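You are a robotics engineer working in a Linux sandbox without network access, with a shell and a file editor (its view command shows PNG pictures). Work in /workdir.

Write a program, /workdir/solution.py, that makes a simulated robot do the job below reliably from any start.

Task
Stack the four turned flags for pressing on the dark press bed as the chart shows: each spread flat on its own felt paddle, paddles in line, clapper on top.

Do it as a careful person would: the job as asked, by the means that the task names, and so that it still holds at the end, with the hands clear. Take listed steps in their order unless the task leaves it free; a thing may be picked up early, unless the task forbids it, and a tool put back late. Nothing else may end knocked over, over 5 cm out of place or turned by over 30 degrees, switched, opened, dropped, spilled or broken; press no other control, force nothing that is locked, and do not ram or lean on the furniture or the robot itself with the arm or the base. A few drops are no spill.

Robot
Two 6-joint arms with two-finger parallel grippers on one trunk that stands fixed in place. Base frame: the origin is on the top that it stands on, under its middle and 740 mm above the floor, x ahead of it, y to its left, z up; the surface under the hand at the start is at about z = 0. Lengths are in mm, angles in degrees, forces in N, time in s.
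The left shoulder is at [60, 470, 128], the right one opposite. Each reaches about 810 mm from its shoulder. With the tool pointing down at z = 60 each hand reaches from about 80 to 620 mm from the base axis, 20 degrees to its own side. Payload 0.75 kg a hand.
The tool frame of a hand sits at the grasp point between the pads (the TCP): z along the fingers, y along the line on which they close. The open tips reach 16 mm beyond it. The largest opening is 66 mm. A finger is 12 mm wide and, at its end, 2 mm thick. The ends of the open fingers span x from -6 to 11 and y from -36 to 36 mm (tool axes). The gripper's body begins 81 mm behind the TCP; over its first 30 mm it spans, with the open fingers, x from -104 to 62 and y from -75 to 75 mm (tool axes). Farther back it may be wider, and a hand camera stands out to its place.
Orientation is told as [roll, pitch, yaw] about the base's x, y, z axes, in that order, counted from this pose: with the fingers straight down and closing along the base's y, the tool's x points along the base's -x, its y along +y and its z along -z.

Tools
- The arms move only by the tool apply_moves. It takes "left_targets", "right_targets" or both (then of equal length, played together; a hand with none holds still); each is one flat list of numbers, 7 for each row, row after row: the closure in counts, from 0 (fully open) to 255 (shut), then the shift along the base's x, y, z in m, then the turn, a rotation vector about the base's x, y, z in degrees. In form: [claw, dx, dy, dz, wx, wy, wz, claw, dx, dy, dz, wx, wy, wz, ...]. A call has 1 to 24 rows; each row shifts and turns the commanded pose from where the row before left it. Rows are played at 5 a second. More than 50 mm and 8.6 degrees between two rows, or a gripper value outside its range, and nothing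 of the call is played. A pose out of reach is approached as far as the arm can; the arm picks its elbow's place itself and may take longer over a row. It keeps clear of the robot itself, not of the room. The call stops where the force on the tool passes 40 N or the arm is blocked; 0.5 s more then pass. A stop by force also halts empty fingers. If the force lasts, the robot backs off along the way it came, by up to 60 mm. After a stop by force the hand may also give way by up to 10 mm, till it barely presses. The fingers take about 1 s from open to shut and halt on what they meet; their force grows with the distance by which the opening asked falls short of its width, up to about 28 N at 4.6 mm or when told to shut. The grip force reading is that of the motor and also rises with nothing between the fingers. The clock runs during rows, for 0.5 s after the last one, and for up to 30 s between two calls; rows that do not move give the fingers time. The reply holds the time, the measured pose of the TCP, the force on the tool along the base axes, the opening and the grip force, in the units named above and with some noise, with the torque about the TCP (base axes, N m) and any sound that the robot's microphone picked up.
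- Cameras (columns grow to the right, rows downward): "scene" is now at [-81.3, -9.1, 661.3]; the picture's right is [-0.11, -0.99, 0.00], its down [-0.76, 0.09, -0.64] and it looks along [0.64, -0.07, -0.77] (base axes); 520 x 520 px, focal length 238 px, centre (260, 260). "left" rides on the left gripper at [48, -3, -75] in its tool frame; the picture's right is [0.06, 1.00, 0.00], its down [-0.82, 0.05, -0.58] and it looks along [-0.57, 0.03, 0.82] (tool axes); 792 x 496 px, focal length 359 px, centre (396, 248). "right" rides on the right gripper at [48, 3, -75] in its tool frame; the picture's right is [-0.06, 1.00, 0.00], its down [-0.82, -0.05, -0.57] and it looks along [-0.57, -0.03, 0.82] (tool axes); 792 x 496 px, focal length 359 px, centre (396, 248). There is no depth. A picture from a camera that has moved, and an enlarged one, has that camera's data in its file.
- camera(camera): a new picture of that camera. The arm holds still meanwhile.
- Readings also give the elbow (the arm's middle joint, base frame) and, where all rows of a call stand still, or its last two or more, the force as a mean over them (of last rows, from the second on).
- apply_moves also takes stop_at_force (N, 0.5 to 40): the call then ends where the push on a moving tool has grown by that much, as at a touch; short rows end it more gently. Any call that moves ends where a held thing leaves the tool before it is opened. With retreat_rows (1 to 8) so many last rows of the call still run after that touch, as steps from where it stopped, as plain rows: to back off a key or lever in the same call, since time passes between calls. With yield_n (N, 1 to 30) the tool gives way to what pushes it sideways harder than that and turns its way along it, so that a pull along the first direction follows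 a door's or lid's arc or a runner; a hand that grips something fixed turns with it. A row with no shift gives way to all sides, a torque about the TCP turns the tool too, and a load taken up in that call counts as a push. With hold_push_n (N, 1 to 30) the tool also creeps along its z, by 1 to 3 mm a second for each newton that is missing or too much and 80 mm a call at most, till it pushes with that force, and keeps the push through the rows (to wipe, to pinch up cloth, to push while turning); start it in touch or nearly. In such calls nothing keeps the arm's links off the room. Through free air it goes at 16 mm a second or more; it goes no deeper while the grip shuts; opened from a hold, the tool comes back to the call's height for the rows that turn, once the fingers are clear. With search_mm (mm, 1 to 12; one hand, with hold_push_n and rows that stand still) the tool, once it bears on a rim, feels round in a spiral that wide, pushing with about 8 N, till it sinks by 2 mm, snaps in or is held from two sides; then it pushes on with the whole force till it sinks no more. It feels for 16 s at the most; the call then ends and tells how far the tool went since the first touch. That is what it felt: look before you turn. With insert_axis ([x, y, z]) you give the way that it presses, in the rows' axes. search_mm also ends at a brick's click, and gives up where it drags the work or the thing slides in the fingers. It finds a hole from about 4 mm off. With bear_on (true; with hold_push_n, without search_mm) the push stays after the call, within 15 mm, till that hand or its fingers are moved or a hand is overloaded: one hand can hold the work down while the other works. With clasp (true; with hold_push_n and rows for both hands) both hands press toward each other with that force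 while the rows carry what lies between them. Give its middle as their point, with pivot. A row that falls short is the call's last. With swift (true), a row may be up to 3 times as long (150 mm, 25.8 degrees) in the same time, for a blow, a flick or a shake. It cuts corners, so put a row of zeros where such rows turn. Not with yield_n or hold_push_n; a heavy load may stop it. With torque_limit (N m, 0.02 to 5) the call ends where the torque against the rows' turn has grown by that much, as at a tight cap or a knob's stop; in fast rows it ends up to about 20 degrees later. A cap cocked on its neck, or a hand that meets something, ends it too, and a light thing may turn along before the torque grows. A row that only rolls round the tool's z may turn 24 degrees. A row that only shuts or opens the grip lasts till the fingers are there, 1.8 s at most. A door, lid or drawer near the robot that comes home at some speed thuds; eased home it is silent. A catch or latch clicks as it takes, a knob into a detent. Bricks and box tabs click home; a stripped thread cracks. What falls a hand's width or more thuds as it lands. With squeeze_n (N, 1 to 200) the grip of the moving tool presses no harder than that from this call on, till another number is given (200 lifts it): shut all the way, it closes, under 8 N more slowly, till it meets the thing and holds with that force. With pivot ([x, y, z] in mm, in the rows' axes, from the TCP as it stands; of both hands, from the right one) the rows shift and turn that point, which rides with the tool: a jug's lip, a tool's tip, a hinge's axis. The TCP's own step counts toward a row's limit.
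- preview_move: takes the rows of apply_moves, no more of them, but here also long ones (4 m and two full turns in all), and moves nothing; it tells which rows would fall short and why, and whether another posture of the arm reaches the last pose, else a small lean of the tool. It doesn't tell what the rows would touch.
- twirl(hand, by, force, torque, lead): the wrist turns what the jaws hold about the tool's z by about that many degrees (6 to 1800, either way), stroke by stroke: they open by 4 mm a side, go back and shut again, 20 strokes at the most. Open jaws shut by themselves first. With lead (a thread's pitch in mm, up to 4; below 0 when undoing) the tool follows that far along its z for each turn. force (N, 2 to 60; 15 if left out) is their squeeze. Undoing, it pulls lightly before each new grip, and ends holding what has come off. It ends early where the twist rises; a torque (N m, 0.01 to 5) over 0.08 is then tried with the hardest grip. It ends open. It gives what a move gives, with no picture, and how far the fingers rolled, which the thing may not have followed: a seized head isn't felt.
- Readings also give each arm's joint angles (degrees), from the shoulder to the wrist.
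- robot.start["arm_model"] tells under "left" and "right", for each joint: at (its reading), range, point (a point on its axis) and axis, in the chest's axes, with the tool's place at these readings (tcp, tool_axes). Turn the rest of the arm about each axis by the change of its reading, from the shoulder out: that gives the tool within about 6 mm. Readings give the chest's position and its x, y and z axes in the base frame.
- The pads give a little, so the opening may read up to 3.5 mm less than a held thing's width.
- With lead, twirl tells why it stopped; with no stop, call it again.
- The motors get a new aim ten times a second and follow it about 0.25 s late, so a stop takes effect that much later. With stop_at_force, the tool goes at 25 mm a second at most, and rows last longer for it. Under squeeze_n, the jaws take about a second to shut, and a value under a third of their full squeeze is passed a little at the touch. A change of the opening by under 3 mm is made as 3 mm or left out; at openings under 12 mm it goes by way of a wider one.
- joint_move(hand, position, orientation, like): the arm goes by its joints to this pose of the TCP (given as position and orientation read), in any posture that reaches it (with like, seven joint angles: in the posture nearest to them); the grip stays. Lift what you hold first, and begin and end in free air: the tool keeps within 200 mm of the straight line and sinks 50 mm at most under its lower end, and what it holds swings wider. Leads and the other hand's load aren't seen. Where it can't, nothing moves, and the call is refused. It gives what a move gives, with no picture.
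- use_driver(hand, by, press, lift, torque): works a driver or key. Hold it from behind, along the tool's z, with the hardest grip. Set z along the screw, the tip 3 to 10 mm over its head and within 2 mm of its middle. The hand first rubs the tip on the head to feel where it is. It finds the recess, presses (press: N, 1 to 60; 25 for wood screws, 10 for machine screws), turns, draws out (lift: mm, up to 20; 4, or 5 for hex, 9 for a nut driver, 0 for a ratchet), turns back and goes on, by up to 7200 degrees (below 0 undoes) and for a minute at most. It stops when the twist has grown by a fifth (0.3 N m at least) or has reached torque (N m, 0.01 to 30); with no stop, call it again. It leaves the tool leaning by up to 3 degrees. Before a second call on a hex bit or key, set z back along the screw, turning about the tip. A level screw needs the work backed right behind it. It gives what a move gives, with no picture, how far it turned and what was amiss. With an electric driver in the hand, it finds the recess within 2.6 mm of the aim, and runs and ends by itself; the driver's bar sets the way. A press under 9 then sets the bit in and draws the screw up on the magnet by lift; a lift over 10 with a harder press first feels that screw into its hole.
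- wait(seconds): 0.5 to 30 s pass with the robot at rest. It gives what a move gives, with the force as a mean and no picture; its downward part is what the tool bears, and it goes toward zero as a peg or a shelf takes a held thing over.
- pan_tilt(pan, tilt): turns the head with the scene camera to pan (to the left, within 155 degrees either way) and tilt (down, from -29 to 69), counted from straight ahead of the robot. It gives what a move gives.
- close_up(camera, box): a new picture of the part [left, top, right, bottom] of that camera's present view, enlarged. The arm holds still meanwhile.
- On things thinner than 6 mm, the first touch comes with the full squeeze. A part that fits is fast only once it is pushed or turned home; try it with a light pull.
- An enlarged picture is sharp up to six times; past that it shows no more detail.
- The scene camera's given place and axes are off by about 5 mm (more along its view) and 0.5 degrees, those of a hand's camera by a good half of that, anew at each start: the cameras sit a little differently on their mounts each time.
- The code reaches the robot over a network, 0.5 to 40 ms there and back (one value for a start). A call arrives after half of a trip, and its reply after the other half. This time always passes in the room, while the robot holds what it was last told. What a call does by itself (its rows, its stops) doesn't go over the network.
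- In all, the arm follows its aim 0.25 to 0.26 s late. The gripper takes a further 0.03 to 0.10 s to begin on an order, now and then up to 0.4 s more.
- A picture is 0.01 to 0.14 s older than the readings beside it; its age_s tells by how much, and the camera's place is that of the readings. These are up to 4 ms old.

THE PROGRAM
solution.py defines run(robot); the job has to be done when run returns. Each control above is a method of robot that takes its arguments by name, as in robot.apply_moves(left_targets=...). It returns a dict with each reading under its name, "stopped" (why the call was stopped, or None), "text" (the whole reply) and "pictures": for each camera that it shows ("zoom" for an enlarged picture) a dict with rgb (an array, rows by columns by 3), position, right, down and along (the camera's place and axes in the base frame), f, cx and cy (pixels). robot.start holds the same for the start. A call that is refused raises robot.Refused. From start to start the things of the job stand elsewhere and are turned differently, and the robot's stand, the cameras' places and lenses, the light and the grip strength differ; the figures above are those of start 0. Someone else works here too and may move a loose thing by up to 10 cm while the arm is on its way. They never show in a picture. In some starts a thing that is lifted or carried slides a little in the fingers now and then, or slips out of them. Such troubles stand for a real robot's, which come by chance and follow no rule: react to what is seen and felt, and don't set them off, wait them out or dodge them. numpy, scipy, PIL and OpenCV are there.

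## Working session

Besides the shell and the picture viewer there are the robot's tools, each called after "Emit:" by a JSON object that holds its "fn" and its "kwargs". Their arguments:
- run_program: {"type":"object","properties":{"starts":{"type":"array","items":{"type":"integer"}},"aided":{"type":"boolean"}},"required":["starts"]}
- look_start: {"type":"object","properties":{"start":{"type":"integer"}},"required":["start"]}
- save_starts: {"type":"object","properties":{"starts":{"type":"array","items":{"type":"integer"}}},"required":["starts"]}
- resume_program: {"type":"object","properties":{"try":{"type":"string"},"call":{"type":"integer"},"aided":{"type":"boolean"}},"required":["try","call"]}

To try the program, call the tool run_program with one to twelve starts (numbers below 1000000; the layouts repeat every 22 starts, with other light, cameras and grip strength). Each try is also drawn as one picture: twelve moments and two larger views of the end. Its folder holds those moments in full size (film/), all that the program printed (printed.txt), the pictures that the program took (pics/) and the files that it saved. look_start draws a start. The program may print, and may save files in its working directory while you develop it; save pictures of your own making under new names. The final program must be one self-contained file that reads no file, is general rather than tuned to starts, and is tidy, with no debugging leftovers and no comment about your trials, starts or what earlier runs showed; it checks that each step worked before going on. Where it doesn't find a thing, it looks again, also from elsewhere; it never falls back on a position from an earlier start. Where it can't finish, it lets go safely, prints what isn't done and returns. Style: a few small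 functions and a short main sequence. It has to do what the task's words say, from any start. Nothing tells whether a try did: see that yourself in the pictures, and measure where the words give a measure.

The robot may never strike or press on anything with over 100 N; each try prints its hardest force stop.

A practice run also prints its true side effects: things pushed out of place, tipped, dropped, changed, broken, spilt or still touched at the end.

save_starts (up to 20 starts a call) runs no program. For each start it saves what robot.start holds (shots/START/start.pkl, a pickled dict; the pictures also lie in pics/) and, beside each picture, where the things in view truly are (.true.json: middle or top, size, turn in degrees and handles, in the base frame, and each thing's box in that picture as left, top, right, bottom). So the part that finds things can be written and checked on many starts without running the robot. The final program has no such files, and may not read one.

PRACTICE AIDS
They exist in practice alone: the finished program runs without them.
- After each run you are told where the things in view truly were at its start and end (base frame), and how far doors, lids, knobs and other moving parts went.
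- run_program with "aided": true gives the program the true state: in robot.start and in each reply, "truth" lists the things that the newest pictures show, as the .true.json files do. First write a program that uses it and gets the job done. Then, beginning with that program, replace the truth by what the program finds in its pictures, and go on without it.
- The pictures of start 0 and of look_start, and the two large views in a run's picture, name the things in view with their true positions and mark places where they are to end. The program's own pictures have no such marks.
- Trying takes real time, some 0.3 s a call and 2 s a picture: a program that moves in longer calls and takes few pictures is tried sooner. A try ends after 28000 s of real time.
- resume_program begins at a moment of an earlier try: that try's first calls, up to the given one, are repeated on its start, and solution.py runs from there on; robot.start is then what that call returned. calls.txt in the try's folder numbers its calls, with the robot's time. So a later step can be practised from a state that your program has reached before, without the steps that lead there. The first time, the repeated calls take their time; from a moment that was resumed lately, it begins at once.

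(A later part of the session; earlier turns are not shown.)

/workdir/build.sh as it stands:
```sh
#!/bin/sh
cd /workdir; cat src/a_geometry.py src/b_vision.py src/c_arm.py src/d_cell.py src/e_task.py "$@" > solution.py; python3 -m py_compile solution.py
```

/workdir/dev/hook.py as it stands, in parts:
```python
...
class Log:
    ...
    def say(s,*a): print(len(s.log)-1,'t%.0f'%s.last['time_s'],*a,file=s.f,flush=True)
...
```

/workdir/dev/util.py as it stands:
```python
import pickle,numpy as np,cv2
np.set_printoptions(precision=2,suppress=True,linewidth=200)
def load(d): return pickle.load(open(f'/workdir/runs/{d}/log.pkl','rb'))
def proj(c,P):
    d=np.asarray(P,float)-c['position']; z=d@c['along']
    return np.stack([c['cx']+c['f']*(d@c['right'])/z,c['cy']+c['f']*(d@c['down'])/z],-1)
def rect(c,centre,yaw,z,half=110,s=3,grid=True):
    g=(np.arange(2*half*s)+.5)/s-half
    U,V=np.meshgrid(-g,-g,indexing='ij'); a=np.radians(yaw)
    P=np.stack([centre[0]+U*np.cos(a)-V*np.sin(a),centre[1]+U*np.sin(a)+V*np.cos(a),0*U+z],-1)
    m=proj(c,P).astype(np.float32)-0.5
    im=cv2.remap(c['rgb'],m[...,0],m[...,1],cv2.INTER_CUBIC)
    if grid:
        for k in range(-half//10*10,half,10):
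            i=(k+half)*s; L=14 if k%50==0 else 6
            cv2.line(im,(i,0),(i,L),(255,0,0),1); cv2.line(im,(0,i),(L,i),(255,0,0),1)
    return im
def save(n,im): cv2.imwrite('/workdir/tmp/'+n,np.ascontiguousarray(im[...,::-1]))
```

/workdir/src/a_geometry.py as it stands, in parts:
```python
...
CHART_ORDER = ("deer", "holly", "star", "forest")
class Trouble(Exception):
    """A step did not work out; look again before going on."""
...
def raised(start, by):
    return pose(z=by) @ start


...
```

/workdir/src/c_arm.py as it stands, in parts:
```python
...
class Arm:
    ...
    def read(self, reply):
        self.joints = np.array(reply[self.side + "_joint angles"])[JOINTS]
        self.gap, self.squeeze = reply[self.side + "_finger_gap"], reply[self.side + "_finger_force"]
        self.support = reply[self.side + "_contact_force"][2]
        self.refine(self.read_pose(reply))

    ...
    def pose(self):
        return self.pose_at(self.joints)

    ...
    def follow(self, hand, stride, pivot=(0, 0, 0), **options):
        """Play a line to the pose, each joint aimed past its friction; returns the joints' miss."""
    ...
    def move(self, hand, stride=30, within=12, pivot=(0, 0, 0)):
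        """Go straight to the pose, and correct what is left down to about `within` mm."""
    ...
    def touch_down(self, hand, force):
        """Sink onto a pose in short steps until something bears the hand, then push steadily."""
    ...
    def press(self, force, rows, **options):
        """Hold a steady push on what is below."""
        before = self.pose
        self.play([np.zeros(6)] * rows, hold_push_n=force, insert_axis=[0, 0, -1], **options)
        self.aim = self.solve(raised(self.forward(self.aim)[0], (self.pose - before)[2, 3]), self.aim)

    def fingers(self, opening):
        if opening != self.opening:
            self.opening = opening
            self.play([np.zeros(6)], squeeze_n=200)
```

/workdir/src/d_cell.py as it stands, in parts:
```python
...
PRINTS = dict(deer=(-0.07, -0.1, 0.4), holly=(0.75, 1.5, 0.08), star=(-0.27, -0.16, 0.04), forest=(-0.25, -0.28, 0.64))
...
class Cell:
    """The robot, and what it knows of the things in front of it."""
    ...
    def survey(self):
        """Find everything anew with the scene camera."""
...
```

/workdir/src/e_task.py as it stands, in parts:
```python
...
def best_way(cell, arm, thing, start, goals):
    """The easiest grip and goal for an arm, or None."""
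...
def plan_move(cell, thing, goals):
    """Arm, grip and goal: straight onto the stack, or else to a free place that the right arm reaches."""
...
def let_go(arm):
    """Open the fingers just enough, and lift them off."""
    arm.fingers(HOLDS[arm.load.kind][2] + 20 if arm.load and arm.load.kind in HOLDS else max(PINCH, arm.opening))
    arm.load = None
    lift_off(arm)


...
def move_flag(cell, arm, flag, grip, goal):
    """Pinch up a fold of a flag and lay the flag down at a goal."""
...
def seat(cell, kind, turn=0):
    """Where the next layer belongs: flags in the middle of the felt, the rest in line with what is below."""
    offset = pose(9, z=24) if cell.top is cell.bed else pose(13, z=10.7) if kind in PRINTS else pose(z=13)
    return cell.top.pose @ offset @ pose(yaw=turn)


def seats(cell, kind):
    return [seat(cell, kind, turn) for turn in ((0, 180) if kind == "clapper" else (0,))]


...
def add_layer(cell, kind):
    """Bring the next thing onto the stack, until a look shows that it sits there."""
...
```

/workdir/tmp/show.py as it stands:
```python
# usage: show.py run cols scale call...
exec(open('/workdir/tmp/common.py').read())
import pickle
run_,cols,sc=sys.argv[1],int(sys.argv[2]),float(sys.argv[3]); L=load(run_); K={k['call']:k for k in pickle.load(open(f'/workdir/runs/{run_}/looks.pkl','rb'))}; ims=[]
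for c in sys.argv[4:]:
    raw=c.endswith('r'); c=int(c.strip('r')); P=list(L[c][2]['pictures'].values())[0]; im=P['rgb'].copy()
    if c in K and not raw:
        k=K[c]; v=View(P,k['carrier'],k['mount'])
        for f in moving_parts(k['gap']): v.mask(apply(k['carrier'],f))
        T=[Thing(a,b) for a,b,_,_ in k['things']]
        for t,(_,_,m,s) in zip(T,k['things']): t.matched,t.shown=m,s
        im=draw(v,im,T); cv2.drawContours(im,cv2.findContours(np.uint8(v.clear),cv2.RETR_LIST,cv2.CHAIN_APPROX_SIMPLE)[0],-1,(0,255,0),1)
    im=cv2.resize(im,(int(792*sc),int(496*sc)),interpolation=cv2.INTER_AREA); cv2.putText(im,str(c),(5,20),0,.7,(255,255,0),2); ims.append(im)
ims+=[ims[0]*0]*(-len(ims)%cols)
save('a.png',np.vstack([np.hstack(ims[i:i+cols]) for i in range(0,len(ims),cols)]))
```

View /workdir/tmp/a.png

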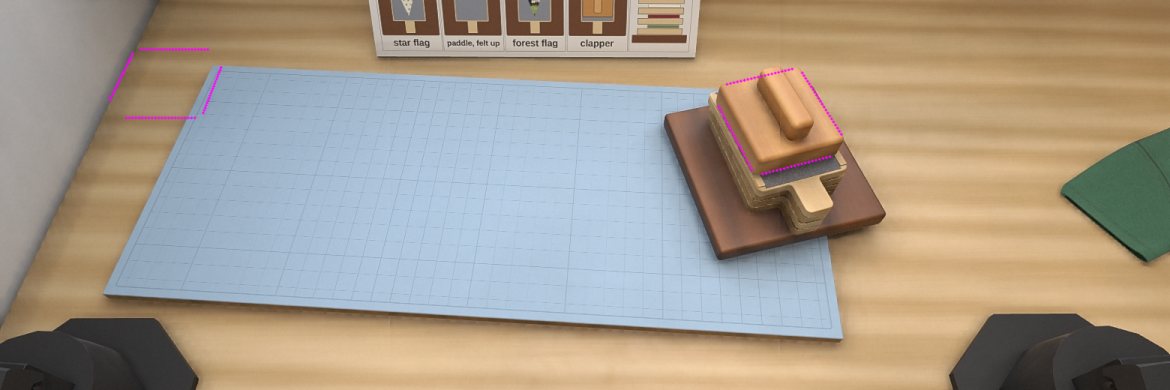

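```bash
cd /workdir && awk '$1>=104 && $1<=123' runs/038_start9/dev.txt | cut -c1-130 | grep -v "grip change"; python3 - <<'E'
exec(open('/workdir/tmp/common.py').read())
L=load('038_start9'); print([(i,L[i][2].get('right_finger_gap'),L[i][2].get('right_finger_force')) for i in range(108,123)])
E
python3 tmp/show.py 038_start9 3 0.55 123r 130 166 200r 168 180r
```

```text
104 t131   look r [-0.4 -0.5 -0.3  0.8 -0.1  0. ] 218/228 holly 56/61 (258 -397 144|-3 t0.6) err[-1 -5 2|0] T 0.75
105 t134     move r (292 -232 166|100 t0.0) n1 [ 0.8  0.1  1.2  0.4 -0.4  0. ] F [-5. -6. -3.]
106 t134   look r [-1.1 -2.5 -2.2  0.1 -0.3 -0.2] 327/380 holly 56/61 (280 -237 143|10 t0.5) err[2 -5 1|-1] T 0.75
106 t134 VAR 3 holly
107 t137     move r (358 -215 102|101 t0.0) n1 [ 0.2 -0.4 -0.9  0.2 -0.1  0.1] F [-6. -4.  0.]
110 t139     move r (352 -216 93|101 t0.0) n3 [ 0.3 -0.1  0.7  0.1 -0.2 -0. ] F [ 0. -1. -6.]
112 t141     move r (352 -216 93|101 t0.0) n1 [-0.  -0.6 -0.5  0.   0.  -0. ] F [ 0.  1. -4.]
113 t142       step (352 -216 88|101 t0.0) [-0.6 -0.7 -2.5] Fz 3.9
114 t143       step (352 -216 86|101 t0.0) [-0.7 -0.9 -1.8] Fz 4.8
115 t144       step (352 -216 84|101 t0.0) [-0.8 -1.2 -2.5] Fz 3.4
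116 t144       step (352 -216 82|101 t0.0) [ 0.4 -0.1 -2. ] Fz 3.5
117 t146       step (352 -216 80|101 t0.0) [-0.2 -0.4 -2.4] Fz 4.5
118 t146       step (352 -216 78|101 t0.0) [-0.9 -1.3 -3.2] Fz 6.3
119 t148     press (353 -214 81|101 t0.7) gap 12.3 F [-1.0, -0.9, 8.2]
120 t150     press (353 -214 81|101 t0.7) gap 36.6 F [-3.1, -2.7, 8.0]
121 t151     move r (353 -215 141|101 t0.7) n1 [-1.5  0.3  3.9  0.   0.  -0.4] F [ 0.  1. -6.]
123 t152   look r [-2.5 -2.6  0.1  0.1 -0.1 -0.1] 466/544 holly 8/65 (342 -219 60|11 t0.0) err[-29 -8 -43|34] T 0.66
123 t152   xx locate the holly is not where it was
123 t152   xx move_flag the holly is not where it was
123 t152   xx add_layer the holly is not where it was
[(108, 2.4, 8.8), (109, 2.4, 9.2), (110, 2.4, 9.0), (111, 12.5, 0.0), (112, 12.5, 0.1), (113, 12.5, 0.0), (114, 12.5, 0.0), (115, 12.5, 0.0), (116, 12.5, 0.0), (117, 12.5, 0.0), (118, 12.2, 0.0), (119, 12.3, 0.1), (120, 36.6, 0.1), (121, 38.2, 0.0), (122, 65.9, 0.0)]
```

View /workdir/tmp/a.png

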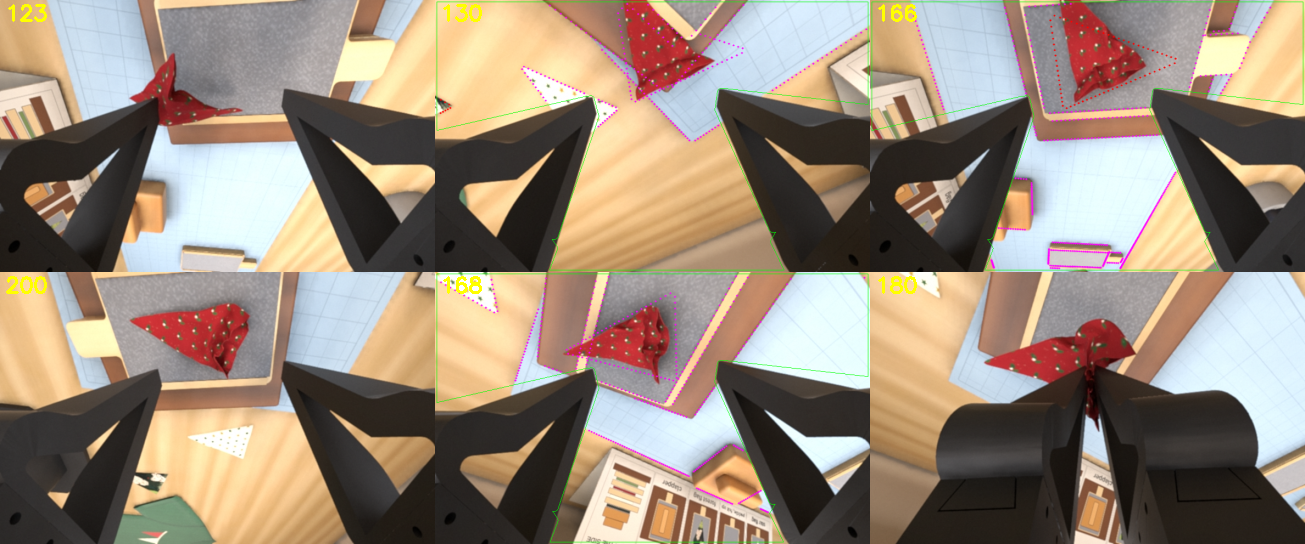

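```bash
cd /workdir && cat > dev/e15.py <<'E'
VARS='abcd'
def spread_out(arm,goal):
    v=LOG.v; arm.move(goal@pose(6,z=20)@arm.grip,8,within=2.5); hand=goal@arm.grip
    if v=='a':
        arm.move(raised(hand,11),8,within=1.5); arm.fingers(13); arm.touch_down(hand,2); arm.opening=38; arm.press(2,5,squeeze_n=200)
    if v=='b':
        arm.move(raised(hand,8),4,within=1.5); arm.fingers(13); arm.move(raised(hand,3),4,within=1.5); arm.follow(raised(hand,-2),4); arm.fingers(38)
    if v=='c':
        arm.move(raised(hand,8),4,within=1.5); arm.fingers(20); arm.touch_down(hand,2); arm.fingers(40)
    if v=='d':
        arm.move(raised(hand,8),4,within=1.5); arm.follow(raised(hand,2),4); arm.follow(raised(hand,-2),4); arm.fingers(36)
    LOG.fz=arm.support; LOG.dz=(arm.pose-hand)[2,3]
def state(name,goal):
    O=[t for t in LOG.T if t.kind==name]
    if not O: return None
    C=np.array(O[0].raw['own_corners'][:3]); return norm((C[:2].mean(0)-C[2])[:2]),norm((C[0]-C[1])[:2]),O[0].raw['top_z']-goal[2,3],O[0].raw['lies_open']
def _run(robot):
    cell=Cell(robot); cell.survey(); arm=cell.right; add_layer(cell,'paddle'); n=int(robot.start['right_position'][0]*10)
    flags=[f for f in cell.loose if f.kind in PRINTS and plan_move(cell,f,seats(cell,f.kind))]; home={f:f.pose for f in flags}
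    for rnd in range(5):
        n+=1
        for f in list(flags):
            LOG.v=VARS[(n+CHART_ORDER.index(f.kind))%4]
            for where in ('felt','table'):
                goal=seat(cell,f.kind) if where=='felt' else home[f]
                try:
                    for k in range(3):
                        way=best_way(cell,arm,f,f.pose,[goal]); LOG.fz=None
                        if not way: raise Trouble('no way')
                        move_flag(cell,arm,f,way[0],lambda:goal)
                        if LOG.fz is not None: break
                    s=state(f.kind,goal); LOG.say('OUT',LOG.v,where,f.kind,rnd,'%.0f %.0f %.0f %.2f'%s,'fz %.1f dz %.1f'%(LOG.fz,LOG.dz))
                    if s[0]<70 and where=='table': flags.remove(f)
                except Trouble as e:
                    LOG.say('OUT',LOG.v,where,f.kind,rnd,'XX',state(f.kind,goal),str(e)[:50]); flags.remove(f); let_go(arm); break
E
./build.sh dev/hook.py dev/e15.py
```

```text
(no output)
```

Emit:
{"fn": "run_program", "kwargs": {"starts": [9,8,10,12], "aided": true}}

```text
start 9: the program ran to its end; ended at 528 s after 402 calls; force stops 0; side effects: none; picture: runs/039_start9/film.png
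truly, at the start (base frame, mm): felt paddle middle [288.0, -34.0, 19.0], turned -90.0 degrees; felt paddle middle [287.0, 96.0, 19.0], turned -90.0 degrees; felt paddle middle [286.0, 226.0, 19.0], turned -90.0 degrees; felt paddle middle [277.0, 405.0, 19.0], turned -150.0 degrees; turned deer flag middle [394.0, -505.0, 1.0], its own corners [[420.0, -543.0, 1.0], [420.0, -467.0, 1.0], [320.0, -505.0, 1.0], [320.0, -505.0, 1.0]], 100% lying open; turned holly flag middle [267.0, -396.0, 1.0], its own corners [[291.0, -435.0, 1.0], [294.0, -360.0, 1.0], [193.0, -393.0, 0.0], [193.0, -393.0, 0.0]], 100% lying open; turned star flag middle [395.0, -394.0, 1.0], its own corners [[422.0, -432.0, 1.0], [420.0, -356.0, 1.0], [322.0, -394.0, 0.0], [322.0, -394.0, 0.0]], 100% lying open; turned forest flag middle [259.0, -521.0, 1.0], its own corners [[272.0, -565.0, 1.0], [295.0, -493.0, 1.0], [189.0, -500.0, 0.0], [189.0, -500.0, 0.0]], 100% lying open; wooden clapper middle [452.0, 32.0, 40.0], turned 0.0 degrees; dark press bed middle [321.0, -222.0, 24.0], turned 11.0 degrees
truly, at the end (base frame, mm): felt paddle middle [313.0, -223.0, 43.0], turned -79.0 degrees; felt paddle middle [287.0, 96.0, 19.0], turned -90.0 degrees; felt paddle middle [286.0, 226.0, 19.0], turned -90.0 degrees; felt paddle middle [277.0, 405.0, 19.0], turned -150.0 degrees; turned deer flag middle [384.0, -499.0, 3.0], its own corners [[408.0, -536.0, 7.0], [411.0, -466.0, 7.0], [313.0, -499.0, 1.0], [313.0, -499.0, 1.0]], 100% lying open; turned holly flag middle [289.0, -213.0, 50.0], its own corners [[246.0, -222.0, 48.0], [294.0, -168.0, 49.0], [344.0, -260.0, 48.0], [344.0, -260.0, 48.0]], 100% lying open; turned star flag middle [399.0, -394.0, 1.0], its own corners [[424.0,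 -432.0, 1.0], [427.0, -357.0, 1.0], [326.0, -391.0, 0.0], [326.0, -391.0, 0.0]], 100% lying open; turned forest flag middle [265.0, -527.0, 1.0], its own corners [[274.0, -571.0, 1.0], [304.0, -503.0, 1.0], [198.0, -499.0, 0.0], [198.0, -499.0, 0.0]], 100% lying open; wooden clapper middle [452.0, 32.0, 40.0], turned 0.0 degrees; dark press bed middle [321.0, -222.0, 24.0], turned 11.0 degrees; green t-shirt middle [206.0, -820.0, 2.0], its own corners (two of the hem, then the upper outer ends) [[-25.0, -653.0, 2.0], [-25.0, -986.0, 2.0], [321.0, -1072.0, 3.0], [321.0, -568.0, 3.0]], the middle of its top edge [409.0, -820.0, 2.0], 100% lying open

start 8: the program ran to its end; ended at 924 s after 757 calls; force stops 1, the hardest at 54 N; side effects: none; picture: runs/039_start8/film.png
truly, at the start (base frame, mm): felt paddle middle [283.0, -28.0, 19.0], turned -91.0 degrees; felt paddle middle [285.0, 102.0, 19.0], turned -91.0 degrees; felt paddle middle [285.0, 256.0, 19.0], turned 100.0 degrees; felt paddle middle [217.0, 442.0, 19.0], turned 166.0 degrees; turned deer flag middle [394.0, -505.0, 1.0], its own corners [[420.0, -543.0, 1.0], [420.0, -467.0, 1.0], [320.0, -505.0, 1.0], [320.0, -505.0, 1.0]], 100% lying open; turned holly flag middle [267.0, -396.0, 1.0], its own corners [[291.0, -435.0, 1.0], [294.0, -360.0, 1.0], [193.0, -393.0, 0.0], [193.0, -393.0, 0.0]], 100% lying open; turned star flag middle [395.0, -394.0, 1.0], its own corners [[422.0, -432.0, 1.0], [420.0, -356.0, 1.0], [322.0, -394.0, 0.0], [322.0, -394.0, 0.0]], 100% lying open; turned forest flag middle [259.0, -521.0, 1.0], its own corners [[272.0, -565.0, 1.0], [295.0, -493.0, 1.0], [189.0, -500.0, 0.0], [189.0, -500.0, 0.0]], 100% lying open; wooden clapper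 middle [449.0, 34.0, 40.0], turned -1.0 degrees; dark press bed middle [325.0, -221.0, 24.0], turned -11.0 degrees; blue project board middle [345.0, 66.0, 6.0], turned -91.0 degrees; pressing chart middle [625.0, 50.0, 133.0], turned -90.0 degrees
truly, at the end (base frame, mm): felt paddle middle [317.0, -220.0, 43.0], turned -101.0 degrees; felt paddle middle [286.0, 102.0, 19.0], turned -91.0 degrees; felt paddle middle [285.0, 256.0, 19.0], turned 100.0 degrees; felt paddle middle [217.0, 442.0, 19.0], turned 166.0 degrees; turned deer flag middle [384.0, -502.0, 2.0], its own corners [[409.0, -538.0, 8.0], [409.0, -465.0, 2.0], [312.0, -501.0, 1.0], [312.0, -501.0, 1.0]], 100% lying open; turned holly flag middle [380.0, -397.0, 4.0], its own corners [[403.0, -433.0, 9.0], [408.0, -363.0, 6.0], [310.0, -400.0, 7.0], [310.0, -400.0, 7.0]], 100% lying open; turned star flag middle [370.0, -393.0, 1.0], its own corners [[399.0, -428.0, 1.0], [393.0, -354.0, 1.0], [299.0, -400.0, 0.0], [299.0, -400.0, 0.0]], 100% lying open; turned forest flag middle [247.0, -518.0, 2.0], its own corners [[261.0, -561.0, 4.0], [282.0, -492.0, 6.0], [179.0, -497.0, 0.0], [179.0, -497.0, 0.0]], 100% lying open; wooden clapper middle [449.0, 34.0, 40.0], turned -1.0 degrees; dark press bed middle [325.0, -221.0, 24.0], turned -11.0 degrees; green t-shirt middle [206.0, -820.0, 2.0], its own corners (two of the hem, then the upper outer ends) [[-25.0, -653.0, 2.0], [-25.0, -986.0, 2.0], [321.0, -1072.0, 3.0], [321.0, -568.0, 3.0]], the middle of its top edge [409.0, -820.0, 2.0], 100% lying open

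start 10: the program ran to its end; ended at 1249 s after 990 calls; force stops 1, the hardest at 65 N; side effects: none; picture: runs/039_start10/film.png
truly, at the start (base frame, mm): felt paddle middle [284.0, -30.0, 19.0], turned -90.0 degrees; felt paddle middle [285.0, 100.0, 19.0], turned -90.0 degrees; felt paddle middle [286.0, 230.0, 19.0], turned -90.0 degrees; felt paddle middle [308.0, 439.0, 19.0], turned 73.0 degrees; turned deer flag middle [394.0, -505.0, 1.0], its own corners [[420.0, -543.0, 1.0], [420.0, -467.0, 1.0], [320.0, -505.0, 1.0], [320.0, -505.0, 1.0]], 100% lying open; turned holly flag middle [267.0, -396.0, 1.0], its own corners [[291.0, -435.0, 1.0], [294.0, -360.0, 1.0], [193.0, -393.0, 0.0], [193.0, -393.0, 0.0]], 100% lying open; turned star flag middle [395.0, -394.0, 1.0], its own corners [[422.0, -432.0, 1.0], [420.0, -356.0, 1.0], [322.0, -394.0, 0.0], [322.0, -394.0, 0.0]], 100% lying open; turned forest flag middle [259.0, -521.0, 1.0], its own corners [[272.0, -565.0, 1.0], [295.0, -493.0, 1.0], [189.0, -500.0, 0.0], [189.0, -500.0, 0.0]], 100% lying open; wooden clapper middle [442.0, 153.0, 40.0], turned 171.0 degrees; dark press bed middle [357.0, -235.0, 24.0], turned -106.0 degrees; blue project board middle [345.0, 64.0, 6.0], turned -90.0 degrees; pressing chart middle [624.0, 53.0, 133.0], turned -91.0 degrees
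truly, at the end (base frame, mm): felt paddle middle [351.0, -233.0, 43.0], turned -106.0 degrees; felt paddle middle [285.0, 100.0, 19.0], turned -90.0 degrees; felt paddle middle [286.0, 230.0, 19.0], turned -90.0 degrees; felt paddle middle [308.0, 439.0, 19.0], turned 73.0 degrees; turned deer flag middle [378.0, -510.0, 8.0], its own corners [[403.0, -539.0, 3.0], [403.0, -485.0, 9.0], [316.0, -506.0, 2.0], [316.0, -506.0, 2.0]], 87% lying open; turned holly flag middle [263.0, -398.0, 5.0], its own corners [[279.0, -424.0, 14.0], [292.0, -376.0, 16.0], [196.0, -390.0, 1.0], [196.0, -390.0, 1.0]], 99% lying open; turned star flag middle [381.0, -398.0, 3.0], its own corners [[408.0, -433.0, 4.0], [409.0, -365.0, 8.0], [312.0, -400.0, 3.0], [312.0, -400.0, 3.0]], 100% lying open; turned forest flag middle [389.0, -496.0, 2.0], its own corners [[411.0, -516.0, 17.0], [417.0, -462.0, 6.0], [316.0, -493.0, 1.0], [316.0, -493.0, 1.0]], 100% lying open; wooden clapper middle [442.0, 154.0, 40.0], turned 171.0 degrees; dark press bed middle [358.0, -235.0, 24.0], turned -106.0 degrees

start 12: the program ran to its end; ended at 816 s after 674 calls; force stops 1, the hardest at 51 N; side effects: none; picture: runs/039_start12/film.png
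truly, at the start (base frame, mm): felt paddle middle [278.0, -59.0, 19.0], turned -89.0 degrees; felt paddle middle [275.0, 71.0, 19.0], turned -89.0 degrees; felt paddle middle [273.0, 201.0, 19.0], turned -89.0 degrees; felt paddle middle [245.0, 357.0, 19.0], turned -55.0 degrees; turned deer flag middle [394.0, -505.0, 1.0], its own corners [[420.0, -543.0, 1.0], [420.0, -467.0, 1.0], [320.0, -505.0, 1.0], [320.0, -505.0, 1.0]], 100% lying open; turned holly flag middle [267.0, -396.0, 1.0], its own corners [[291.0, -435.0, 1.0], [294.0, -360.0, 1.0], [194.0, -393.0, 0.0], [194.0, -393.0, 0.0]], 100% lying open; turned star flag middle [395.0, -394.0, 1.0], its own corners [[422.0, -432.0, 1.0], [421.0, -356.0, 1.0], [322.0, -394.0, 0.0], [322.0, -394.0, 0.0]], 100% lying open; turned forest flag middle [259.0, -521.0, 1.0], its own corners [[272.0, -564.0, 1.0], [296.0, -493.0, 1.0], [189.0, -499.0, 0.0], [189.0, -499.0, 0.0]], 100% lying open; wooden clapper middle [433.0, 92.0, 40.0], turned 85.0 degrees; dark press bed middle [312.0, -238.0, 24.0], turned -89.0 degrees; blue project board middle [336.0, 38.0, 6.0], turned -89.0 degrees
truly, at the end (base frame, mm): felt paddle middle [303.0, -239.0, 43.0], turned -89.0 degrees; felt paddle middle [276.0, 71.0, 19.0], turned -89.0 degrees; felt paddle middle [273.0, 201.0, 19.0], turned -89.0 degrees; felt paddle middle [245.0, 357.0, 19.0], turned -55.0 degrees; turned deer flag middle [394.0, -490.0, 3.0], its own corners [[421.0, -525.0, 8.0], [418.0, -453.0, 6.0], [323.0, -490.0, 1.0], [323.0, -490.0, 1.0]], 100% lying open; turned holly flag middle [385.0, -508.0, 7.0], its own corners [[413.0, -533.0, 9.0], [414.0, -493.0, 8.0], [321.0, -503.0, 2.0], [321.0, -503.0, 2.0]], 92% lying open; turned star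 flag middle [336.0, -280.0, 48.0], its own corners [[316.0, -318.0, 37.0], [381.0, -285.0, 51.0], [303.0, -217.0, 49.0], [303.0, -217.0, 49.0]], 100% lying open; turned forest flag middle [262.0, -525.0, 1.0], its own corners [[278.0, -567.0, 1.0], [295.0, -494.0, 1.0], [192.0, -507.0, 1.0], [192.0, -507.0, 1.0]], 100% lying open; wooden clapper middle [433.0, 92.0, 40.0], turned 85.0 degrees; dark press bed middle [312.0, -238.0, 24.0], turned -89.0 degrees; green t-shirt middle [207.0, -820.0, 2.0], its own corners (two of the hem, then the upper outer ends) [[-25.0, -653.0, 2.0], [-25.0, -986.0, 2.0], [322.0, -1072.0, 2.0], [321.0, -567.0, 2.0]], the middle of its top edge [409.0, -820.0, 2.0], 100% lying open
```

```bash
cd /workdir && cat > tmp/out.py <<'E'
import glob,sys,collections
D=collections.defaultdict(list)
for f in sorted(sum([glob.glob(f'/workdir/runs/{p}*/dev.txt') for p in sys.argv[1:]],[])):
    for l in open(f):
        w=l.split()
        if 'Traceback' in l: print(f,l)
        if len(w)>3 and w[2]=='OUT':
            if w[7]=='XX': print(f[14:25],l.strip()[:150])
            else: D[w[3],w[4]].append('%sx%s%s'%(w[7],w[8],'' if float(w[10])>.985 else '!'))
for k in sorted(D): print(*k,len(D[k]),' '.join(sorted(D[k],key=lambda s:int(s.split('x')[0]))))
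E
python3 tmp/out.py 039
```

```text
039_start10 255 t325 OUT c table forest 0 XX (np.float64(96.33275663033837), np.float64(68.0294054067798), np.float64(64.02384423917572), 1.0) the right arm was s
039_start12 176 t216 OUT a felt star 0 XX (np.float64(44.070965498840614), np.float64(71.0), np.float64(96.2991241263119), 0.6) the right arm was stopped: stopped
039_start12 524 t636 OUT b table holly 2 XX (np.float64(71.75130660831202), np.float64(60.40695324215582), np.float64(70.05747678398961), 0.87) the holly is not w
039_start12 551 t670 OUT d felt forest 2 XX (np.float64(97.37812896128165), np.float64(74.95331880577403), np.float64(-40.700875873688105), 1.0) the forest is not
039_start8/ 128 t168 OUT c table holly 0 XX (np.float64(99.14761721796445), np.float64(75.13321502504735), np.float64(53.0570215068354), 1.0) the right arm was st
039_start8/ 368 t453 OUT a table star 1 XX (np.float64(97.41663102366043), np.float64(74.24284477308234), np.float64(2.9757737099497708), 1.0) the star is not whe
039_start9/ 114 t158 OUT a table holly 0 XX (np.float64(90.23580220732788), np.float64(65.19202405202648), np.float64(129.04966143364948), 0.99) the holly is not 
039_start9/ 143 t204 OUT b felt star 0 XX (np.float64(99.56153875869938), np.float64(75.05997601918082), np.float64(-43.70100005005331), 1.0) the star is not wher
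039_start9/ 178 t247 OUT c felt forest 0 XX (np.float64(98.6154146165801), np.float64(74.32361670424818), np.float64(-43.70100005005331), 1.0) the forest is not w
a felt 12 89x49 89x62! 90x70 90x66 94x73 96x74 97x68 97x75 97x75 98x63 98x67 99x69
a table 10 90x50 96x75 97x72 97x75 97x72 98x67 98x69 98x69 98x74 99x60
b felt 11 92x69 93x69 95x76 96x74 97x75 97x47 97x74 97x75 97x70 98x67 98x65
b table 10 95x74 96x44 96x69 97x67 97x68 97x74 97x75 97x70 97x73 98x72
c felt 11 93x72 94x43 94x63 95x71 96x68 96x71 96x74 96x75 97x64 98x74 99x75
c table 9 93x48 95x62 96x72 96x75 96x73 97x72 97x74 97x67 98x75
d felt 11 87x73 89x64! 91x42! 91x53! 91x73 95x71 96x74 97x75 97x75 98x75 99x68
d table 11 87x54! 89x47! 93x71 93x65 96x74 96x69 96x75 97x70 98x66 98x75 99x59
```

```bash
cd /workdir && cat build.sh && wc -l src/*.py && cat src/e_task.py
```

```text
#!/bin/sh
cd /workdir; cat src/a_geometry.py src/b_vision.py src/c_arm.py src/d_cell.py src/e_task.py "$@" > solution.py; python3 -m py_compile solution.py
   71 src/a_geometry.py
  287 src/b_vision.py
  235 src/c_arm.py
  304 src/d_cell.py
  354 src/e_task.py
 1251 total
# ---------------------------------------------------------------- choosing how to take things

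HOLDS = {"paddle": (-82, 3, 30), "clapper": (0, 36, 26)}   # the fingertips' x and z on it, its width there
PINCH = 30                                                 # the opening that gathers a fold of a flag
PINCHES = [pose(10, yaw=turn) @ TIPS for turn in (90, -90)]
COMFORT = (5, 5, 26, 5, 5, 4)                              # how far plans stay from the joints' limits
POSTS = ((60, 470, 82), (60, -470, 82), (0, 10, 60))       # the robot's own columns: x, y, radius
GUARD = np.array([(62 * np.cos(angle), 100 * np.sin(angle), 40) for angle in np.radians(range(0, 360, 15))]
                 + [(50 * np.cos(angle), 50 * np.sin(angle), 0) for angle in np.radians(range(0, 360, 30))])
MOST_PUSH = 42                                             # the bed has to stay within 50 of its place


def in_room(cell, hand, points):
    """Whether the hand with these points of it stays off the wall, the chart and the robot's own columns."""
    points = apply(hand, points)
    x, y, z = apply(inv(cell.board.pose), points).T
    return y.max() < 530 and (x - z / 5).max() < 185 and all(
        norm(part[:, :2] - post[:2], axis=1).min() > post[2] - spare
        for post in POSTS for part, spare in ((apply(hand, GUARD), 0), (points, 22)))


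def hand_points(gap):
    parts = moving_parts(gap)
    blends = [share * parts[:, None] + (1 - share) * parts[:, :, None] for share in (0.2, 0.4)]
    return np.vstack([np.reshape(blends, (-1, 3)), BODY])


def has_room(cell, thing, hand, gap):
    """Whether the hand, at work on a thing, touches nothing else."""
    points = apply(hand, hand_points(gap))
    return in_room(cell, hand, hand_points(gap)) and (points[:, 2] > ground(cell.besides(thing), points, margin=4)[0] - 3).all()


def fits(cell, thing, where, margin):
    """Whether the thing, put there, would keep a margin to the others."""
    there = Thing(thing.kind, where, thing.shape)
    neighbours = [other for other in cell.besides(thing)[1:] if other.shape.boxes or other.place[2] > 6]
    return all(np.min(one.distance(other.rim), initial=99) > margin
               for neighbour in neighbours for one, other in ((there, neighbour), (neighbour, there)))


def carrying(cell, thing, start, goal):
    """A thing's poses over start and goal, high enough to pass over what lies between."""
    height = max(cell.height_along(start, goal, 100, thing), start[2, 3]) + (28 if thing.kind in HOLDS else 82)
    return [raised(where, height - where[2, 3]) for where in (start, goal)]


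def effort(cell, arm, thing, start, grip, goal):
    """How awkward it is for an arm to take a thing by this grip from start to goal; inf if it can't."""
    gap = HOLDS[thing.kind][2] + 24 if thing.kind in HOLDS else PINCH
    hands = [where @ grip for where in (start, goal, *carrying(cell, thing, start, goal))]
    joints = [arm.joints_for(hand, COMFORT) for hand in hands + [hand @ pose(z=HOVER) for hand in hands[:2]]]
    if any(one is None for one in joints) or not all(has_room(cell, thing, hand, gap) for hand in hands[:2]):
        return np.inf
    if max(arm.elbow(one)[1] for one in joints) > ELBOW_ROOM - 6:
        return np.inf
    if any(norm(between(hand, failed) * (1, 1, 0.2, 3, 3, 1)) < 20 for hand in hands for failed in arm.no_go):
        return np.inf
    path = arm.line(joints[2], hands[3], pivot=inv(grip)[:3, 3])
    points = np.vstack([BODY, apply(inv(grip), thing.shape.rim)])
    if path is None or not all(in_room(cell, arm.pose_at(one), points) for one in path):
        return np.inf
    return len(path) + tilt(grip) - grip[0, 0]


def grips(thing, lean):
    """The hand's poses on a thing in which it can take it, leaning by so much."""
    if thing.kind in PRINTS:
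        return PINCHES
    x, z, _ = HOLDS[thing.kind]
    tips = pose(x - lean / 5 * (thing.kind == "paddle"), 0, z + lean / 15)
    return [tips @ pose(yaw=turn, pitch=pitch) @ TIPS for turn, pitch in product((0, 180), {lean, -lean})]


def best_way(cell, arm, thing, start, goals):
    """The easiest grip and goal for an arm, or None."""
    for lean in (0, 12, 24, 35) if thing.kind in HOLDS else [0]:
        ways = list(product(grips(thing, lean), goals))
        efforts = [effort(cell, arm, thing, start, *way) for way in ways]
        if min(efforts) < np.inf:
            return ways[np.argmin(efforts)]
    return None


def plan_move(cell, thing, goals):
    """Arm, grip and goal: straight onto the stack, or else to a free place that the right arm reaches."""
    if way := best_way(cell, cell.right, thing, thing.pose, goals):
        return cell.right, *way
    arms = [arm for arm in (cell.left, cell.right) if best_way(cell, arm, thing, thing.pose, [thing.pose])]
    spots = product(range(200, 400, 20), range(-100, 101, 20), (0, 90, -90, 180)) if arms and thing.kind in HOLDS else []
    for x, y, yaw in sorted(spots, key=lambda spot: np.hypot(spot[0] - 60, 470 + abs(spot[1])) + abs(spot[2]) / 3):
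        spot = pose(x, y, 12, yaw) @ pose(-HOLDS[thing.kind][0])
        if cell.board.distance(spot[:3, 3])[0] < -50 and fits(cell, thing, spot, 15):
            for arm in arms:
                way = best_way(cell, arm, thing, thing.pose, [spot])
                if way and best_way(cell, cell.right, thing, spot, goals):
                    return arm, *way
    return None


def lies_free(cell, thing, where):
    """Whether the thing, slid there, would be well supported and apart from the others."""
    rim = apply(where, thing.shape.rim)
    if thing.kind in HOLDS:
        return cell.board.distance(where[:3, 3])[0] < -25 and fits(cell, thing, where, 4)
    apart = all(norm(rim[:, None] - other.rim, axis=2).min() > 8 for other in cell.loose if other is not thing)
    return apart and np.ptp(ground(cell.things, rim, margin=12)[0]) < 1 and has_room(cell, thing, where @ PINCHES[0], PINCH + 20)


def plan_slide(cell, thing):
    """Arm, touch and goal to slide a thing that can't be taken where it lies to the nearest place where it can."""
    if thing.kind in PRINTS:
        points = thing.shape.rim[::3] * 0.7
        points = points[np.argsort(-cell.bed.distance(apply(thing.pose, points))[0])[:3]]
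    else:
        points = [(x, 0, 10.7 if thing.kind == "paddle" else 56) for x in (0, 30, -30)]
        points = [point for point in points if cell.board.distance(apply(thing.pose, point))[0] < -20]
    touches = [pose(*point, turn) @ TIPS for point in points for turn in range(0, 360, 30)]
    for distance, angle in product(range(10, 111, 10), range(0, 360, 15)):
        enough, goal = (pose(*apply(pose(yaw=angle), (way, 0, 0))) @ thing.pose for way in (distance, distance + 12))
        for arm in (cell.right, cell.left) if lies_free(cell, thing, goal) else ():
            if all(best_way(cell, arm, thing, where, [where]) for where in (enough, goal)):
                efforts = [effort(cell, arm, thing, thing.pose, touch, goal) for touch in touches]
                if np.isfinite(efforts).any():
                    return arm, touches[np.isfinite(efforts).argmax()], goal
    raise Trouble(f"no hand can get at the {thing.kind}")


# ---------------------------------------------------------------- handling

def take_hold(arm, thing, grip, least_gap, most_gap):
    if not least_gap < arm.gap < most_gap:
        raise Trouble(f"the fingers didn't get hold of the {thing.kind}")
    held = inv(thing.pose) @ arm.pose
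    if thing.kind in HOLDS:    # the pads have drawn it in line
        held = frame(held[:3, 3] * (1, 0, 1), grip[:3, :3])
    arm.load, arm.origin, arm.grip, arm.first_grip = thing, thing.pose, held, held


def check_load(cell, arm):
    if not arm.holding:
        raise Trouble(f"the {arm.load.kind} has slipped out of the fingers")
    cell.look(arm)


def carry(cell, arm, goal):
    """Lift the load and take it over a goal."""
    start, end = carrying(cell, arm.load, arm.pose @ inv(arm.grip), goal)
    arm.move(start @ arm.grip, 15)
    check_load(cell, arm)
    arm.move(end @ arm.grip, 20, pivot=inv(arm.grip)[:3, 3])


def lift_off(arm):
    arm.move(arm.pose @ pose(z=60), 15)
    arm.fingers(WIDEST)


def let_go(arm):
    """Open the fingers just enough, and lift them off."""
    arm.fingers(HOLDS[arm.load.kind][2] + 20 if arm.load and arm.load.kind in HOLDS else max(PINCH, arm.opening))
    arm.load = None
    lift_off(arm)


def spread_out(arm, goal):
    arm.move(goal @ pose(6, z=20) @ arm.grip, 8, within=2.5)
    arm.move(goal @ pose(1.5, z=8) @ arm.grip, 4, within=1.5)
    arm.follow(raised(goal, 3) @ arm.grip, 4)


def set_down(cell, arm, goal):
    """Carry the load to a goal, given as a function, and leave it there. A flag lands tip first."""
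    thing = arm.load
    carry(cell, arm, goal() @ pose(-65 * (thing.kind in PRINTS)))
    check_load(cell, arm)
    if thing.kind in PRINTS:
        spread_out(arm, goal())
    else:
        arm.move(raised(goal(), 14) @ arm.grip, 8, within=1.5)
        check_load(cell, arm)
        arm.touch_down(raised(goal(), -2) @ arm.grip, 2)
    thing.pose = goal()
    let_go(arm)
    cell.locate(arm, thing)


def move_rigid(cell, arm, thing, grip, goal):
    """Pick up a paddle or the clapper and set it down at a goal."""
    width = HOLDS[thing.kind][2]
    if cell.approach(arm, thing, grip):
        arm.fingers(width + 24)
        arm.move(thing.pose @ grip, 10, within=2)
        arm.fingers(0)
        take_hold(arm, thing, grip, width - 5, width + 5)
        set_down(cell, arm, goal)


def move_flag(cell, arm, flag, grip, goal):
    """Pinch up a fold of a flag and lay the flag down at a goal."""
    if cell.approach(arm, flag, grip):
        arm.fingers(PINCH)
        arm.touch_down(flag.pose @ grip, 5)
        cell.pinched.add(flag.kind)
        arm.opening, flag.shape = 0, CREASED[flag.kind]
        arm.press(5, 5, squeeze_n=8)
        take_hold(arm, flag, grip, 0.8, 10)
        set_down(cell, arm, goal)


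def slide(cell, arm, thing, touch, goal):
    """Slide a thing to a goal under the fingertips."""
    opening, force = (0, 3) if thing.kind in PRINTS else (44, 5)
    if cell.approach(arm, thing, touch):
        arm.fingers(opening)
        arm.touch_down(thing.pose @ touch, force)
        arm.follow(goal @ inv(thing.pose) @ arm.pose, 6, hold_push_n=force)
        thing.pose = goal
        lift_off(arm)
        cell.locate(arm, thing)


def pat_down(cell, arm, paddle):
    """Press on a paddle that the crease of the flag below still holds up."""
    touch = min((pose(15, 0, 10.7, turn) @ TIPS for turn in range(0, 360, 90)),
                key=lambda one: effort(cell, arm, paddle, paddle.pose, one, paddle.pose))
    if cell.approach(arm, paddle, touch):
        arm.fingers(PINCH)
        arm.touch_down(paddle.pose @ touch, 6)
        arm.press(6, 10)
        lift_off(arm)
        cell.locate(arm, paddle)


def shift_bed(cell):
    """Push the bed a little farther onto the board if it might tip, or if it lies over flags."""
    arm, bed = cell.right, cell.bed
    free = [flag for flag in cell.loose if flag.kind in PRINTS and has_room(cell, flag, flag.pose @ PINCHES[0], PINCH)]
    if len(free) == 4 and cell.board.distance(bed.place)[0] < -30:
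        return
    inward = cell.board.place - bed.place
    turn = max(range(0, 360, 90), key=lambda yaw: (bed.pose @ pose(yaw=yaw))[:3, 0] @ inward)
    push = 0
    while push + cell.bed_pushed < MOST_PUSH and fits(cell, bed, bed.pose @ pose(yaw=turn) @ pose(push + 2), 2):
        push += 2
    if push < 10:
        return
    if not cell.approach(arm, bed, pose(yaw=turn) @ pose(-120, z=8) @ TIPS):
        raise Trouble("the bed is not where it seemed to be")
    start = bed.pose
    lean = pose(pitch=-22) @ TIPS    # fingertips first: the fingers' backs would wedge the bed down
    side = pose(*bed.place[:2], 20, heading(bed.pose) + turn) @ pose(-100)
    arm.move(side @ pose(-20, z=20) @ lean, 10, pivot=(0, 0, -16))
    arm.move(side @ pose(-15) @ lean, 10, within=2)
    cell.bed_pushed += push
    arm.move(side @ pose(push, z=4) @ lean, 6)
    arm.move(side @ pose(push - 30, z=14) @ lean, 10)
    let_go(arm)
    cell.survey()
    if norm(bed.place - start[:3, 3]) < push / 2:
        cell.bed_pushed -= push / 2
        raise Trouble("the bed didn't give way")


# ---------------------------------------------------------------- the job

TRIES = 14
LAYERS = [kind for flag in CHART_ORDER for kind in ("paddle", flag)] + ["clapper"]


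def seat(cell, kind, turn=0):
    """Where the next layer belongs: flags in the middle of the felt, the rest in line with what is below."""
    offset = pose(9, z=24) if cell.top is cell.bed else pose(13, z=10.7) if kind in PRINTS else pose(z=13)
    return cell.top.pose @ offset @ pose(yaw=turn)


def seats(cell, kind):
    return [seat(cell, kind, turn) for turn in ((0, 180) if kind == "clapper" else (0,))]


def misfit(cell, thing):
    """How far a thing is from its seat along and about each axis, in shares of what is allowed."""
    shift, turn = ((14, 8), 20) if thing.kind in PRINTS else ((12, 12), 6) if cell.top is cell.bed else ((6, 5), 4)
    errors = [abs(between(np.eye(4), inv(where) @ thing.pose)) for where in seats(cell, thing.kind)]
    return min(errors, key=norm) / (*shift, 3, 2.5, 2.5, turn)


def bring(cell, thing):
    """Take one step that gets a thing nearer to its seat."""
    goals, off = seats(cell, thing.kind), misfit(cell, thing)
    if thing.kind == "paddle" and cell.stack and off[[0, 1, 5]].max() < min(off[2:5].max(), 2.5) and off.max() < 3.5:
        return pat_down(cell, cell.right, thing)
    if not (plan := plan_move(cell, thing, goals)):
        arm, touch, goal = plan_slide(cell, thing)
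        return slide(cell, arm, thing, touch, goal)
    arm, grip, goal = plan
    below = cell.top if any(goal is one for one in goals) else cell.board
    offset = inv(below.pose) @ goal
    (move_flag if thing.kind in PRINTS else move_rigid)(cell, arm, thing, grip, lambda: below.pose @ offset)


def inspect(cell, thing):
    """Look from close by at a thing on the stack."""
    cell.travel(cell.right, seat(cell, thing.kind) @ pose(-70, z=110))
    cell.right.fingers(WIDEST)
    cell.locate(cell.right, thing)


def add_layer(cell, kind):
    """Bring the next thing onto the stack, until a look shows that it sits there."""
    thing = cell.nearest(kind, seat(cell, kind)[:3, 3])
    if misfit(cell, thing).max() < 3:
        inspect(cell, thing)
    for attempt in range(8):
        if misfit(cell, thing).max() < max(1, attempt / 4):
            cell.loose.remove(thing)
            cell.stack.append(thing)
            return
        bring(cell, thing)
    raise Trouble(f"the {kind} doesn't come to sit on the stack")


def make_safe(cell, arm):
    """Put back what the hand still holds, and lift the hand clear."""
    origin = arm.origin
    try:
        if arm.load and arm.holding:
            set_down(cell, arm, lambda: origin)
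    except Trouble as trouble:
        print("While putting back:", trouble)
        if arm.load and arm.holding:
            load = arm.pose @ inv(arm.grip)
            arm.touch_down(raised(arm.pose, cell.height_along(load, load, 30, arm.load) - load[2, 3]), 2)
    if arm.pose[2, 3] < 220:
        let_go(arm)


def run(robot):
    cell = Cell(robot)
    for tries_left in reversed(range(TRIES)):
        try:
            for arm in (cell.left, cell.right):
                make_safe(cell, arm)
            cell.survey()
            if len(cell.stack) == len(LAYERS) or not tries_left:
                break
            if not cell.stack:
                shift_bed(cell)
            for kind in LAYERS[len(cell.stack):]:
                add_layer(cell, kind)
        except (Trouble, robot.Refused) as trouble:
            print("Looking again:", trouble)
    missing = LAYERS[len(cell.stack):]
    print("Not stacked: " + ", ".join(missing) if missing else "The stack is complete.")
```

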